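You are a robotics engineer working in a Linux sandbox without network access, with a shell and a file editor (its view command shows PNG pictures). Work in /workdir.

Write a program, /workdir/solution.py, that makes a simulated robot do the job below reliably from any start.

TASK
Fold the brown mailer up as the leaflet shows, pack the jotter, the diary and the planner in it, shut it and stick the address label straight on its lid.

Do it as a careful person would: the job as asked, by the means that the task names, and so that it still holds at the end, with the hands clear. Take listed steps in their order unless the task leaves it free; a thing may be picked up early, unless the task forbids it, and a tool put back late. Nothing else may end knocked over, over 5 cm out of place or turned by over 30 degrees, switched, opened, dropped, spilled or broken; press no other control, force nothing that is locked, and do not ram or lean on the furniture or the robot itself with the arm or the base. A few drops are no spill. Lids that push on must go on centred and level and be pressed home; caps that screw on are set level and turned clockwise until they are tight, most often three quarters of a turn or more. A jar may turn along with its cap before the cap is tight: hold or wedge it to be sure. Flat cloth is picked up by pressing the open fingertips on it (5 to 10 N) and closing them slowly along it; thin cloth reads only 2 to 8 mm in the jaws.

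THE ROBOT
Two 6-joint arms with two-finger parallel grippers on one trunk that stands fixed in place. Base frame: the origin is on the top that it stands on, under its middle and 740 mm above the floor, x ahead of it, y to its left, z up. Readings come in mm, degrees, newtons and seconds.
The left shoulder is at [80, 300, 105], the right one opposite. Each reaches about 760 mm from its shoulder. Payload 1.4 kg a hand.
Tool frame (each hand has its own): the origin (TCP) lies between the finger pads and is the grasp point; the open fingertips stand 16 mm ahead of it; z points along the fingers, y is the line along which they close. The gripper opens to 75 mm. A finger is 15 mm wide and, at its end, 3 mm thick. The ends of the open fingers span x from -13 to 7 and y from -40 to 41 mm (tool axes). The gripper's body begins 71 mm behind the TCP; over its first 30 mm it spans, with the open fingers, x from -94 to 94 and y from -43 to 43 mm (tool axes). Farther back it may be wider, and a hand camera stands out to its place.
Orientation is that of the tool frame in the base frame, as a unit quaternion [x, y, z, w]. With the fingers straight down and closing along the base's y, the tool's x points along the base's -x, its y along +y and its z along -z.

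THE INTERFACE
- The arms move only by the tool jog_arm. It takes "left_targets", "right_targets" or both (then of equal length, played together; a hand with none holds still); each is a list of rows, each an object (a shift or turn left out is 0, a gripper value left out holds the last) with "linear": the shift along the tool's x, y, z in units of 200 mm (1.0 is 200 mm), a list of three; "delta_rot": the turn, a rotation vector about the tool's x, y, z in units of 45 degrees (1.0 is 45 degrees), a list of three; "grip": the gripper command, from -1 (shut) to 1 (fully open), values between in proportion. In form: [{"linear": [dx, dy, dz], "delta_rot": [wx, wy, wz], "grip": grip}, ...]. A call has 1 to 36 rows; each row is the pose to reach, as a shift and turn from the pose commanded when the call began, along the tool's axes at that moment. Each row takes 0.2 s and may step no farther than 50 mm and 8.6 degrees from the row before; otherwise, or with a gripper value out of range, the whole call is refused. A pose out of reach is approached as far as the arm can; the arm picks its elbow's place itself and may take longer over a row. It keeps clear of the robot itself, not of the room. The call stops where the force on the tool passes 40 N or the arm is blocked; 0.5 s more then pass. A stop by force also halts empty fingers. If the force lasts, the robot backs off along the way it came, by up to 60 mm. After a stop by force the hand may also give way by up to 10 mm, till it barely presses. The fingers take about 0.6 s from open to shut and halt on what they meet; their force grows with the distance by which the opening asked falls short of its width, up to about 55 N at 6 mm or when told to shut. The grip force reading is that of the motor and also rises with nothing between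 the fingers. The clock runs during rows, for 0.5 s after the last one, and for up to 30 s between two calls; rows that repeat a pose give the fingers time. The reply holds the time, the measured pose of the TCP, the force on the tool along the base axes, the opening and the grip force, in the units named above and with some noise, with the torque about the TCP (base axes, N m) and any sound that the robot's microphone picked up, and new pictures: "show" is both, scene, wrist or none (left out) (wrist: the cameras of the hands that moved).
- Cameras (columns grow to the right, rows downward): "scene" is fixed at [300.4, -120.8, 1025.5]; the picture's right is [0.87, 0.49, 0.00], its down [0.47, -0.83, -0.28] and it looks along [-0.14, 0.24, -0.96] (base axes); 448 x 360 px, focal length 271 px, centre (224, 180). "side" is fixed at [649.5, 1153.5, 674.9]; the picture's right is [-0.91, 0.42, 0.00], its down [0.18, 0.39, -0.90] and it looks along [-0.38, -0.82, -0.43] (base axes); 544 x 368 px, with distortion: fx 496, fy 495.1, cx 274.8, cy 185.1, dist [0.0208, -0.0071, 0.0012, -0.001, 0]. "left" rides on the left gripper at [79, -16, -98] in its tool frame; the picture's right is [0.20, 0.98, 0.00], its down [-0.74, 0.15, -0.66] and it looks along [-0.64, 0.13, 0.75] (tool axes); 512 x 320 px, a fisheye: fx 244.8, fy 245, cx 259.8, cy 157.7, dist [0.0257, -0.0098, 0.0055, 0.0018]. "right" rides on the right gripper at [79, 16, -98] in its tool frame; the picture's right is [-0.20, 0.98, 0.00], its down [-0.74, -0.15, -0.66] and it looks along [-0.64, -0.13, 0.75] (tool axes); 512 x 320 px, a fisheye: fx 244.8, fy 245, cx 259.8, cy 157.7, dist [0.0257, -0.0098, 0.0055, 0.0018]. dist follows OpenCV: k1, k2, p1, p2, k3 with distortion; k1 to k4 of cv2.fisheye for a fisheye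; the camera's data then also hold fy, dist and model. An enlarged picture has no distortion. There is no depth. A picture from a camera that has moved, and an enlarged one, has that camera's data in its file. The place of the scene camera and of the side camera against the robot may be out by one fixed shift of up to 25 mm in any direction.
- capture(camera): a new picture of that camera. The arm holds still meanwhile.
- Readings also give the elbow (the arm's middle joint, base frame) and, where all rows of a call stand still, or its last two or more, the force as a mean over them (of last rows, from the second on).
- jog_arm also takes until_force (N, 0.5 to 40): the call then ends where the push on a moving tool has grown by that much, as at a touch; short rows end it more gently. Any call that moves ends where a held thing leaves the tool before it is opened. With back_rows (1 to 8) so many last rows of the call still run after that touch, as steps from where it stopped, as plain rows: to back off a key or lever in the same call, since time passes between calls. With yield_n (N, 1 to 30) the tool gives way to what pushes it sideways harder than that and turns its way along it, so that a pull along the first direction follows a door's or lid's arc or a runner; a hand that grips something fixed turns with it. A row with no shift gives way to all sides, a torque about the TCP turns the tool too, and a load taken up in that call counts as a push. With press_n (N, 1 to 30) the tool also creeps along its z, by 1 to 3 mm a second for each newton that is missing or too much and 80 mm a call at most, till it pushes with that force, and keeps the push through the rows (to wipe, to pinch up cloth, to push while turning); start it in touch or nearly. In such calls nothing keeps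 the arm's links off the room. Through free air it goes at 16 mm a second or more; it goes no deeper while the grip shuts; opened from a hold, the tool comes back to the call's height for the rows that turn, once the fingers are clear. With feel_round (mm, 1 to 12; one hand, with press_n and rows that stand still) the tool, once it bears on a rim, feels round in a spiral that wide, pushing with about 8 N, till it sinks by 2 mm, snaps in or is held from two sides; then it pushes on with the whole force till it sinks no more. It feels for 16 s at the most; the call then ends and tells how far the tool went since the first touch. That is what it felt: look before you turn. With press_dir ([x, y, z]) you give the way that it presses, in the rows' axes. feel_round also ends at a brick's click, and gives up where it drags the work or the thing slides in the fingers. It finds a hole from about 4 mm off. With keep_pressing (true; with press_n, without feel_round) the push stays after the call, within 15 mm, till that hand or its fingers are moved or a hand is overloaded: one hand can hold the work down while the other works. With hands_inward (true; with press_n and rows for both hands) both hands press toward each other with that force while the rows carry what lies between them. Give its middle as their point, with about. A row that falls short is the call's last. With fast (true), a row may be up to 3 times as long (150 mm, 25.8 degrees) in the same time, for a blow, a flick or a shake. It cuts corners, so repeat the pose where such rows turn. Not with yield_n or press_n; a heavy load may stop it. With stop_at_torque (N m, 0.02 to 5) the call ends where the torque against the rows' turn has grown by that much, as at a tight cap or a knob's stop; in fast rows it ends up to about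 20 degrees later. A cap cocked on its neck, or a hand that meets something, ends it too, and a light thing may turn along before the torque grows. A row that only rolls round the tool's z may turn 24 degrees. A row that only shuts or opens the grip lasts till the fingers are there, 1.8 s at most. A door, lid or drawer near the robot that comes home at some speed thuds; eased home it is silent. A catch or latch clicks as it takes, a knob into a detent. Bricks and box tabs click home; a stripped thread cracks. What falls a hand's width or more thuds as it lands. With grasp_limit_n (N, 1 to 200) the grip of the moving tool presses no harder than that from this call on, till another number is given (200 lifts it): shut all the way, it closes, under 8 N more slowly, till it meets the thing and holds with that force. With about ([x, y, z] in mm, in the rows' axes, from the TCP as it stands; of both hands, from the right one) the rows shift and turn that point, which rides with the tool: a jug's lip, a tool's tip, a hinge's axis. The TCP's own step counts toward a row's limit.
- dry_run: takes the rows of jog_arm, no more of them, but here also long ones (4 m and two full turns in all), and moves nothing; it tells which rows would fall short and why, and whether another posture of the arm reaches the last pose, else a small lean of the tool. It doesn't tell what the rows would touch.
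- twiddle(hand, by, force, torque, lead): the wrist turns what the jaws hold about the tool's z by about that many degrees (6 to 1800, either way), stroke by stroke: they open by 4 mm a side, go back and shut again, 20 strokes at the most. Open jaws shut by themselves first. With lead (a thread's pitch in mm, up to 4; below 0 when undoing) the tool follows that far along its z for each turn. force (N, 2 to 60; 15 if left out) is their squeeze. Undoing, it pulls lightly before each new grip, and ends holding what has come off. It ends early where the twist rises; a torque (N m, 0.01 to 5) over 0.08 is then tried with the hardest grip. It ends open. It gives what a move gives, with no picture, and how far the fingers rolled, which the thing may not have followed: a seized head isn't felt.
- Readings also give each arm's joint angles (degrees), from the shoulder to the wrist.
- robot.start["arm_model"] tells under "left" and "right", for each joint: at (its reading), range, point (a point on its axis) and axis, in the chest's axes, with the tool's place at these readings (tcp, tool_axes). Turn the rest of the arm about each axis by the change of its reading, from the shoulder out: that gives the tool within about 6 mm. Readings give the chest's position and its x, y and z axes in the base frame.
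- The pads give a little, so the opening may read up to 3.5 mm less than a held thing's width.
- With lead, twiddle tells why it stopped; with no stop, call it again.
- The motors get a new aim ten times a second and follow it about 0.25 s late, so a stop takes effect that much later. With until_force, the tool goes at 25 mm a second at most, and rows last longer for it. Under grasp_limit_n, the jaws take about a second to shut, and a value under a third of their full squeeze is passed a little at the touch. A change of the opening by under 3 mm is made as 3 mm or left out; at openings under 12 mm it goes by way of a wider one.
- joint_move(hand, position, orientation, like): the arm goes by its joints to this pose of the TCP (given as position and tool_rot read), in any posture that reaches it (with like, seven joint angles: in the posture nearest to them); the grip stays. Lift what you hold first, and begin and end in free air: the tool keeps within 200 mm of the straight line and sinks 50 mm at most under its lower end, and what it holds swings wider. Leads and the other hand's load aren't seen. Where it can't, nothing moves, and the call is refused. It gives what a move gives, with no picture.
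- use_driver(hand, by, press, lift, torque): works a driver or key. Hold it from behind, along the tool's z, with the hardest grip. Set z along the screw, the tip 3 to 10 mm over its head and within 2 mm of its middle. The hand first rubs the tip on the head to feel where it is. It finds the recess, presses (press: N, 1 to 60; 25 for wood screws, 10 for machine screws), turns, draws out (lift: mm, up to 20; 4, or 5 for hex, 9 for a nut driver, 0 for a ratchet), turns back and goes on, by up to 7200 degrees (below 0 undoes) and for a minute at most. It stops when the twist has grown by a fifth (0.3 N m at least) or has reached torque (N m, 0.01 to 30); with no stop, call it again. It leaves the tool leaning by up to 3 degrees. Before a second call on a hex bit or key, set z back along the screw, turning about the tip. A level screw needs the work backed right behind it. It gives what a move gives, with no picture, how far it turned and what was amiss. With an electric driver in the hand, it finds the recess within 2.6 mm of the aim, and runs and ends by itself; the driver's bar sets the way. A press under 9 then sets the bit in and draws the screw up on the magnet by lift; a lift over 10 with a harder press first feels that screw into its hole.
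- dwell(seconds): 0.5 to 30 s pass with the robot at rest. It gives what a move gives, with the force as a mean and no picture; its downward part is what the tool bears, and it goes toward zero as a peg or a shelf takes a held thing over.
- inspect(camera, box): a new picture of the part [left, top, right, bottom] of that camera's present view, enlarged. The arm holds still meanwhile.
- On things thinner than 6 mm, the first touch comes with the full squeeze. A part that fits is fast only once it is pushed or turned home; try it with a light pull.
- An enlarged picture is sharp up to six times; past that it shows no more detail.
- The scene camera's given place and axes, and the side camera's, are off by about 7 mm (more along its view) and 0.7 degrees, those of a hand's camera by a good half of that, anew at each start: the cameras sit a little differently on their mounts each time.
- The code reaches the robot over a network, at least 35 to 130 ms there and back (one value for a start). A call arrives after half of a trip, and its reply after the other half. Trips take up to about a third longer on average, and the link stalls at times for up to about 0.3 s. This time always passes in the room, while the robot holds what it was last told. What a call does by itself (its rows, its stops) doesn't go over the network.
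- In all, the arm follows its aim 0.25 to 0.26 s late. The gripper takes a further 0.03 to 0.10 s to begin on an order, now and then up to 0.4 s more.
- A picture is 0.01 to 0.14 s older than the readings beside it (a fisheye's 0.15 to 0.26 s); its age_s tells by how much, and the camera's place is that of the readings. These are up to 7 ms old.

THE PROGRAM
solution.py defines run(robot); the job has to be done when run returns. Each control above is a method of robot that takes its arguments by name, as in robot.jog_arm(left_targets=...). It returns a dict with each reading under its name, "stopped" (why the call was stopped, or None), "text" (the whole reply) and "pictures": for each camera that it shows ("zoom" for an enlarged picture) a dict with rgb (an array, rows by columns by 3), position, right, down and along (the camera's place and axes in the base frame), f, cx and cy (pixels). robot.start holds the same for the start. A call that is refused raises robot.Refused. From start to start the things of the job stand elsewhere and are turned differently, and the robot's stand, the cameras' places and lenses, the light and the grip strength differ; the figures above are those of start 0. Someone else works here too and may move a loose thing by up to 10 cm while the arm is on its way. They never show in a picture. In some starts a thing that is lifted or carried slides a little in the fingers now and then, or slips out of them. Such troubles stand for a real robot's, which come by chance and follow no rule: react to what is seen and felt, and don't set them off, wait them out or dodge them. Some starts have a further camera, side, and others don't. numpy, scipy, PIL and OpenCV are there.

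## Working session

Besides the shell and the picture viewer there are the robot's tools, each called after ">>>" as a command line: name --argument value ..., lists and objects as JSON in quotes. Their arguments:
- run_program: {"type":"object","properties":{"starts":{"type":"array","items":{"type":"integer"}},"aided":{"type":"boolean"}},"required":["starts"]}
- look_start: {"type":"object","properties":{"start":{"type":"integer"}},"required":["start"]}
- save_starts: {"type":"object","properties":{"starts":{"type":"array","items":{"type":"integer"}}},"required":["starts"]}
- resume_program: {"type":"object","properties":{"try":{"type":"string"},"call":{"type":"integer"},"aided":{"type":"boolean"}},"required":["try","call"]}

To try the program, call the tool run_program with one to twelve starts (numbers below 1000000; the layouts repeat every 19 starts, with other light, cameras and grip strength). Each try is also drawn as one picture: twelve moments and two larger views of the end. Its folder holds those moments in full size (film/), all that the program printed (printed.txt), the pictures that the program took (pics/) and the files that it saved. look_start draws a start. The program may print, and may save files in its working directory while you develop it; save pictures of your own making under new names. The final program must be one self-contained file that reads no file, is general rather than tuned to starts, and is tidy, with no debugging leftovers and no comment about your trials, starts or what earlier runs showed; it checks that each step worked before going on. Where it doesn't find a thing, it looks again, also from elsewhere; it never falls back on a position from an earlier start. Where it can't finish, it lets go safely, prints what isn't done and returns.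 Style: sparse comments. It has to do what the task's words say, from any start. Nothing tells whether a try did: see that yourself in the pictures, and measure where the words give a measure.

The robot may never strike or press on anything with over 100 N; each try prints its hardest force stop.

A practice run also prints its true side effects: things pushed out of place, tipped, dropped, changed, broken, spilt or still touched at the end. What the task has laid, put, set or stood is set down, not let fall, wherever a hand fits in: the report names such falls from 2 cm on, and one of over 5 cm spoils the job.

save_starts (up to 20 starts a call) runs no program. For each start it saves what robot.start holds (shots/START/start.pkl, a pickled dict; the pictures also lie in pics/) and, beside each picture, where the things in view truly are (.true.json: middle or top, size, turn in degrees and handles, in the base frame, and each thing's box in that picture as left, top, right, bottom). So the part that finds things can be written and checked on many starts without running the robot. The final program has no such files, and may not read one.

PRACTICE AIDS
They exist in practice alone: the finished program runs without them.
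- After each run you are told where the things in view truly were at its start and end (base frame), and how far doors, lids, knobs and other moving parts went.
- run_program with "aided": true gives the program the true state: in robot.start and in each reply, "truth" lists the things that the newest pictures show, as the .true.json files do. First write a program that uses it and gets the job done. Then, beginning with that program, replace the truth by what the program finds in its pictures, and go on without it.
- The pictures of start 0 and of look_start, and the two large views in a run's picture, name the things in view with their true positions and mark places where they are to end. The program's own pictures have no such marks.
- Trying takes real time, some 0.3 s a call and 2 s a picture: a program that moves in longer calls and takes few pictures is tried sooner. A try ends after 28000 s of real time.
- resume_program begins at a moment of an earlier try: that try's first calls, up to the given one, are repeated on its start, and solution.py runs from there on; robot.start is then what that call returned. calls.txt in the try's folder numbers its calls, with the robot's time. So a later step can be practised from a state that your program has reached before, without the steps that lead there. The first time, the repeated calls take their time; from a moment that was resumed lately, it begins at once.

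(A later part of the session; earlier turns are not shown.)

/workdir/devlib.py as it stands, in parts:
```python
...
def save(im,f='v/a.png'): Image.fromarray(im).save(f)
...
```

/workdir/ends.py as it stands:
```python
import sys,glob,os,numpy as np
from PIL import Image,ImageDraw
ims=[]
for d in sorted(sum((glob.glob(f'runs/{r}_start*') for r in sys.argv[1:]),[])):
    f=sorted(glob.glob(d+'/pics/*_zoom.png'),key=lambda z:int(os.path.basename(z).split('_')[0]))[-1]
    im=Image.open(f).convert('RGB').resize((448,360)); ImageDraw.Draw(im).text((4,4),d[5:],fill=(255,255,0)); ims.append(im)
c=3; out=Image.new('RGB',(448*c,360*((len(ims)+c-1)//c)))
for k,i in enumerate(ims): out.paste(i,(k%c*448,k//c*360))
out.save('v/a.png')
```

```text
truly, at the start (base frame, mm): brown mailer middle [219.0, 159.0, 2.0], turned 95.0 degrees; jotter middle [280.0, -141.0, 8.0], turned 99.0 degrees; brown mailer inside top [215.0, 159.0, 3.0], turned 95.0 degrees; diary middle [164.0, -113.0, 8.0], turned 58.0 degrees; planner middle [12.0, -161.0, 8.0], turned 81.0 degrees; address label middle [240.0, 514.0, 75.0], turned 90.0 degrees; brown mailer right front ear middle [297.0, 288.0, 2.0], turned to -0.0 degrees (shut 90.0, open 0.0); brown mailer front wall middle [310.0, 167.0, 2.0], turned to 0.0 degrees (shut 90.0, open 0.0); spare roller middle [208.0, -300.0, 17.0], turned 90.0 degrees; brown mailer right outer wall middle [207.0, 289.0, 2.0], turned to -0.0 degrees (shut 90.0, open 0.0); brown mailer right wall top middle [204.0, 325.0, 2.0], turned to 0.0 degrees (shut 90.0, open 0.0); brown mailer right inner wall middle [200.0, 360.0, 2.0], turned to 0.0 degrees (shut 90.0, open 0.0); rubber roller middle [148.0, -450.0, 145.0], turned 90.0 degrees; brown mailer left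 front ear middle [320.0, 47.0, 2.0], turned to -0.0 degrees (shut 90.0, open 0.0); worn roller middle [148.0, -450.0, 99.0], turned 90.0 degrees; spindle nut middle [148.0, -450.0, 191.0], turned 90.0 degrees
truly, at the end (base frame, mm): brown mailer middle [236.0, 105.0, 2.0], turned 147.0 degrees; jotter middle [237.0, 106.0, 11.0], turned 65.0 degrees; brown mailer inside top [234.0, 102.0, 3.0], turned 147.0 degrees; diary middle [239.0, 107.0, 26.0], turned -123.0 degrees; planner middle [238.0, 106.0, 42.0], turned 57.0 degrees; address label middle [236.0, 102.0, 66.0], turned -33.0 degrees; label feeder middle [197.0, 514.0, 38.0], turned 90.0 degrees; spare roller middle [208.0, -300.0, 17.0], turned 90.0 degrees; spindle nut middle [148.0, -450.0, 191.0], turned 90.0 degrees; brown mailer left back ear middle [298.0, 26.0, 32.0], turned to 89.5 degrees (shut 90.0, open 0.0); brown mailer left wall top middle [316.0, 53.0, 67.0], turned to 83.4 degrees (shut 90.0, open 0.0); rubber roller middle [148.0, -450.0, 145.0], turned 90.0 degrees; worn roller middle [148.0, -450.0, 99.0], turned 90.0 degrees; brown mailer left outer wall middle [318.0, 52.0, 34.0], turned to 89.6 degrees (shut 90.0, open 0.0); brown mailer left inner wall middle [312.0, 55.0, 35.0], turned to 96.0 degrees (shut 90.0, open 0.0); brown mailer left lid wing middle [304.0, 60.0, 41.0], turned to 103.0 degrees (shut 90.0, open 0.0)
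truly, parts that move: brown mailer right front ear turns from 90 (shut) to 0 (open) degrees: -0 at the start, -27.8 to 165.6 on the way, 89.5 at the end; brown mailer front wall turns from 90 (shut) to 0 (open) degrees: 0 at the start, 0 to 148.4 on the way, 89.3 at the end; brown mailer right outer wall turns from 90 (shut) to 0 (open) degrees: -0 at the start, -0 to 90.6 on the way, 89.6 at the end; brown mailer right wall top turns from 90 (shut) to 0 (open) degrees: 0 at the start, 0 to 84.4 on the way, 84 at the end; brown mailer right inner wall turns from 90 (shut) to 0 (open) degrees: 0 at the start, 0 to 101 on the way, 95.3 at the end; brown mailer left front ear turns from 90 (shut) to 0 (open) degrees: -0 at the start, -27.8 to 161.8 on the way, 89.5 at the end; brown mailer left inner wall turns from 90 (shut) to 0 (open) degrees: 0 at the start, -0.1 to 110 on the way, 96 at the end; brown mailer left wall top turns from 90 (shut) to 0 (open) degrees: 0 at the start, -0.1 to 83.6 on the way, 83.4 at the end
The mailer is folded, packed, shut and labelled.

start 227: the program ran to its end; ended at 1417 s after 525 calls; force stops 0; side effects: none; picture: runs/105_start227/film.png
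truly, at the start (base frame, mm): brown mailer middle [234.0, 171.0, 2.0], turned 86.0 degrees; jotter middle [255.0, -159.0, 8.0], turned 106.0 degrees; brown mailer inside top [230.0, 171.0, 3.0], turned 86.0 degrees; diary middle [142.0, -140.0, 8.0], turned 112.0 degrees; planner middle [30.0, -107.0, 8.0], turned 93.0 degrees; address label middle [65.0, 536.0, 75.0], turned 104.0 degrees; brown mailer right front ear middle [332.0, 286.0, 2.0], turned to -0.0 degrees (shut 90.0, open 0.0); brown mailer front wall middle [325.0, 165.0, 2.0], turned to 0.0 degrees (shut 90.0, open 0.0); brown mailer right outer wall middle [242.0, 302.0, 2.0], turned to -0.0 degrees (shut 90.0, open 0.0); brown mailer right wall top middle [245.0, 338.0, 2.0], turned to 0.0 degrees (shut 90.0, open 0.0); brown mailer right inner wall middle [247.0, 373.0, 2.0], turned to 0.0 degrees (shut 90.0, open 0.0); spare roller middle [208.0, -300.0, 17.0], turned 90.0 degrees; brown mailer right back ear middle [152.0, 298.0, 2.0], turned to 0.0 degrees (shut 90.0, open 0.0); rubber roller middle [148.0, -450.0, 145.0], turned 90.0 degrees; worn roller middle [148.0, -450.0, 99.0], turned 90.0 degrees; brown mailer left front ear middle [316.0, 44.0, 2.0], turned to -0.0 degrees (shut 90.0, open 0.0)
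truly, at the end (base frame, mm): brown mailer middle [230.0, 103.0, 2.0], turned 151.0 degrees; jotter middle [229.0, 106.0, 11.0], turned 61.0 degrees; brown mailer inside top [228.0, 99.0, 3.0], turned 151.0 degrees; diary middle [226.0, 105.0, 26.0], turned 62.0 degrees; planner middle [231.0, 102.0, 42.0], turned 61.0 degrees; address label middle [228.0, 107.0, 66.0], turned -27.0 degrees; spare roller middle [208.0, -300.0, 17.0], turned 90.0 degrees; brown mailer left back ear middle [298.0, 28.0, 32.0], turned to 89.6 degrees (shut 90.0, open 0.0); brown mailer left wall top middle [313.0, 56.0, 67.0], turned to 81.7 degrees (shut 90.0, open 0.0); spindle nut middle [148.0, -450.0, 191.0], turned 90.0 degrees; brown mailer left outer wall middle [316.0, 55.0, 34.0], turned to 89.6 degrees (shut 90.0, open 0.0); rubber roller middle [148.0, -450.0, 145.0], turned 90.0 degrees; brown mailer left inner wall middle [310.0, 58.0, 36.0], turned to 97.6 degrees (shut 90.0, open 0.0); worn roller middle [148.0, -450.0, 99.0], turned 90.0 degrees; brown mailer left lid wing middle [301.0, 62.0, 41.0], turned to 103.0 degrees (shut 90.0, open 0.0); brown mailer left front ear middle [329.0, 85.0, 33.0], turned to 89.5 degrees (shut 90.0, open 0.0)
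truly, parts that move: brown mailer right front ear turns from 90 (shut) to 0 (open) degrees: -0 at the start, -33.4 to 162.5 on the way, 89.5 at the end; brown mailer front wall turns from 90 (shut) to 0 (open) degrees: 0 at the start, 0 to 149.6 on the way, 89.3 at the end; brown mailer right outer wall turns from 90 (shut) to 0 (open) degrees: -0 at the start, -0 to 90.6 on the way, 89.6 at the end; brown mailer right wall top turns from 90 (shut) to 0 (open) degrees: 0 at the start, 0 to 82.7 on the way, 82.7 at the end; brown mailer right inner wall turns from 90 (shut) to 0 (open) degrees: 0 at the start, 0 to 107.4 on the way, 96.6 at the end; brown mailer right back ear turns from 90 (shut) to 0 (open) degrees: 0 at the start, -13.7 to 161.5 on the way, 89.6 at the end; brown mailer left front ear turns from 90 (shut) to 0 (open) degrees: -0 at the start, -33.4 to 163.2 on the way, 89.5 at the end; brown mailer left inner wall turns from 90 (shut) to 0 (open) degrees: 0 at the start, 0 to 103.2 on the way, 97.6 at the end
The mailer is folded, packed, shut and labelled.

start 228: the program ran to its end; ended at 1514 s after 530 calls; force stops 0; side effects: none; picture: runs/105_start228/film.png
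truly, at the start (base frame, mm): brown mailer middle [207.0, 160.0, 2.0], turned 93.0 degrees; jotter middle [252.0, -154.0, 8.0], turned 119.0 degrees; brown mailer inside top [203.0, 160.0, 3.0], turned 93.0 degrees; diary middle [135.0, -105.0, 8.0], turned 88.0 degrees; planner middle [26.0, -101.0, 8.0], turned 79.0 degrees; address label middle [49.0, 506.0, 75.0], turned 91.0 degrees; brown mailer right front ear middle [290.0, 286.0, 2.0], turned to -0.0 degrees (shut 90.0, open 0.0); brown mailer front wall middle [298.0, 165.0, 2.0], turned to 0.0 degrees (shut 90.0, open 0.0); spare roller middle [208.0, -300.0, 17.0], turned 90.0 degrees; brown mailer right outer wall middle [200.0, 291.0, 2.0], turned to -0.0 degrees (shut 90.0, open 0.0); brown mailer right wall top middle [198.0, 327.0, 2.0], turned to 0.0 degrees (shut 90.0, open 0.0); brown mailer right inner wall middle [196.0, 362.0, 2.0], turned to 0.0 degrees (shut 90.0, open 0.0); nylon spacer middle [148.0, -450.0, 122.0], turned 90.0 degrees; rubber roller middle [148.0, -450.0, 145.0], turned 90.0 degrees; worn roller middle [148.0, -450.0, 99.0], turned 90.0 degrees; steel collar middle [148.0, -450.0, 167.0], turned 90.0 degrees
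truly, at the end (base frame, mm): brown mailer middle [235.0, 98.0, 2.0], turned 149.0 degrees; jotter middle [235.0, 103.0, 11.0], turned 64.0 degrees; brown mailer inside top [233.0, 95.0, 3.0], turned 149.0 degrees; diary middle [240.0, 105.0, 26.0], turned 61.0 degrees; planner middle [240.0, 103.0, 42.0], turned 60.0 degrees; address label middle [235.0, 97.0, 66.0], turned -31.0 degrees; spare roller middle [208.0, -300.0, 17.0], turned 90.0 degrees; brown mailer left back ear middle [300.0, 22.0, 32.0], turned to 89.5 degrees (shut 90.0, open 0.0); spindle nut middle [148.0, -450.0, 191.0], turned 90.0 degrees; bronze bush middle [148.0, -450.0, 178.0], turned 90.0 degrees; brown mailer left wall top middle [316.0, 49.0, 67.0], turned to 83.9 degrees (shut 90.0, open 0.0); steel collar middle [148.0, -450.0, 167.0], turned 90.0 degrees; rubber roller middle [148.0, -450.0, 145.0], turned 90.0 degrees; nylon spacer middle [148.0, -450.0, 122.0], turned 90.0 degrees; brown mailer left outer wall middle [319.0, 47.0, 34.0], turned to 89.6 degrees (shut 90.0, open 0.0); worn roller middle [148.0, -450.0, 99.0], turned 90.0 degrees
truly, parts that move: brown mailer right front ear turns from 90 (shut) to 0 (open) degrees: -0 at the start, -32.1 to 167.1 on the way, 89.5 at the end; brown mailer front wall turns from 90 (shut) to 0 (open) degrees: 0 at the start, 0 to 149.3 on the way, 89.3 at the end; brown mailer right outer wall turns from 90 (shut) to 0 (open) degrees: -0 at the start, -0.1 to 90.6 on the way, 89.6 at the end; brown mailer right wall top turns from 90 (shut) to 0 (open) degrees: 0 at the start, 0 to 81.8 on the way, 81.5 at the end; brown mailer right inner wall turns from 90 (shut) to 0 (open) degrees: 0 at the start, 0 to 110.5 on the way, 97.8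 at the end; brown mailer left inner wall turns from 90 (shut) to 0 (open) degrees: 0 at the start, 0 to 111.1 on the way, 95.4 at the end; brown mailer left front ear turns from 90 (shut) to 0 (open) degrees: -0 at the start, -32.1 to 160.7 on the way, 89.5 at the end; brown mailer left outer wall turns from 90 (shut) to 0 (open) degrees: -0 at the start, -0 to 90.8 on the way, 89.6 at the end
The mailer is folded, packed, shut and labelled.
```

```bash
cd /workdir && cmp solution.py final_104.py && cmp solution.py runs/105_start228/solution.py && echo same && python3 ends.py 105 && python3 -c "
from PIL import Image
im=Image.open('v/a.png'); im.resize((im.width*3//4,im.height*3//4),Image.LANCZOS).save('v/a.png')"
```

```text
same
```

View /workdir/v/a.png

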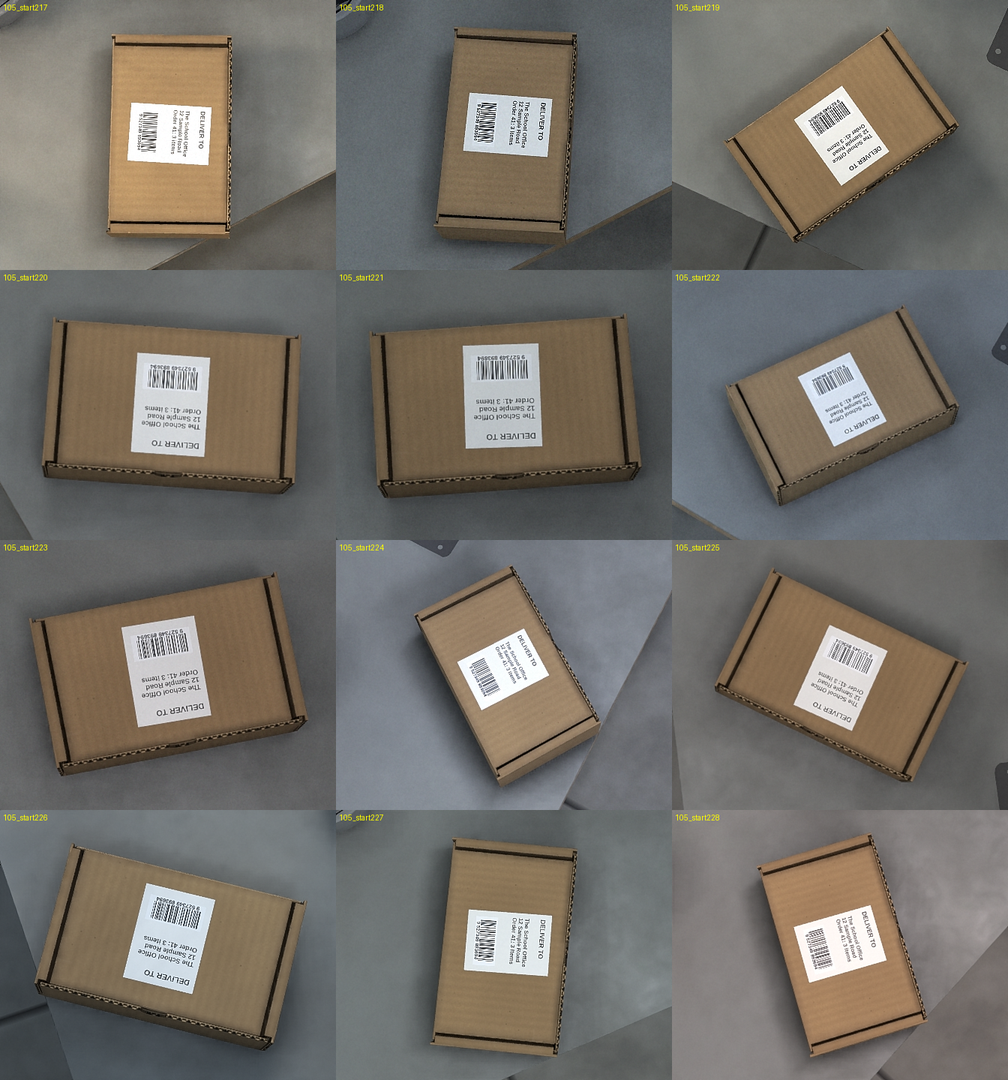

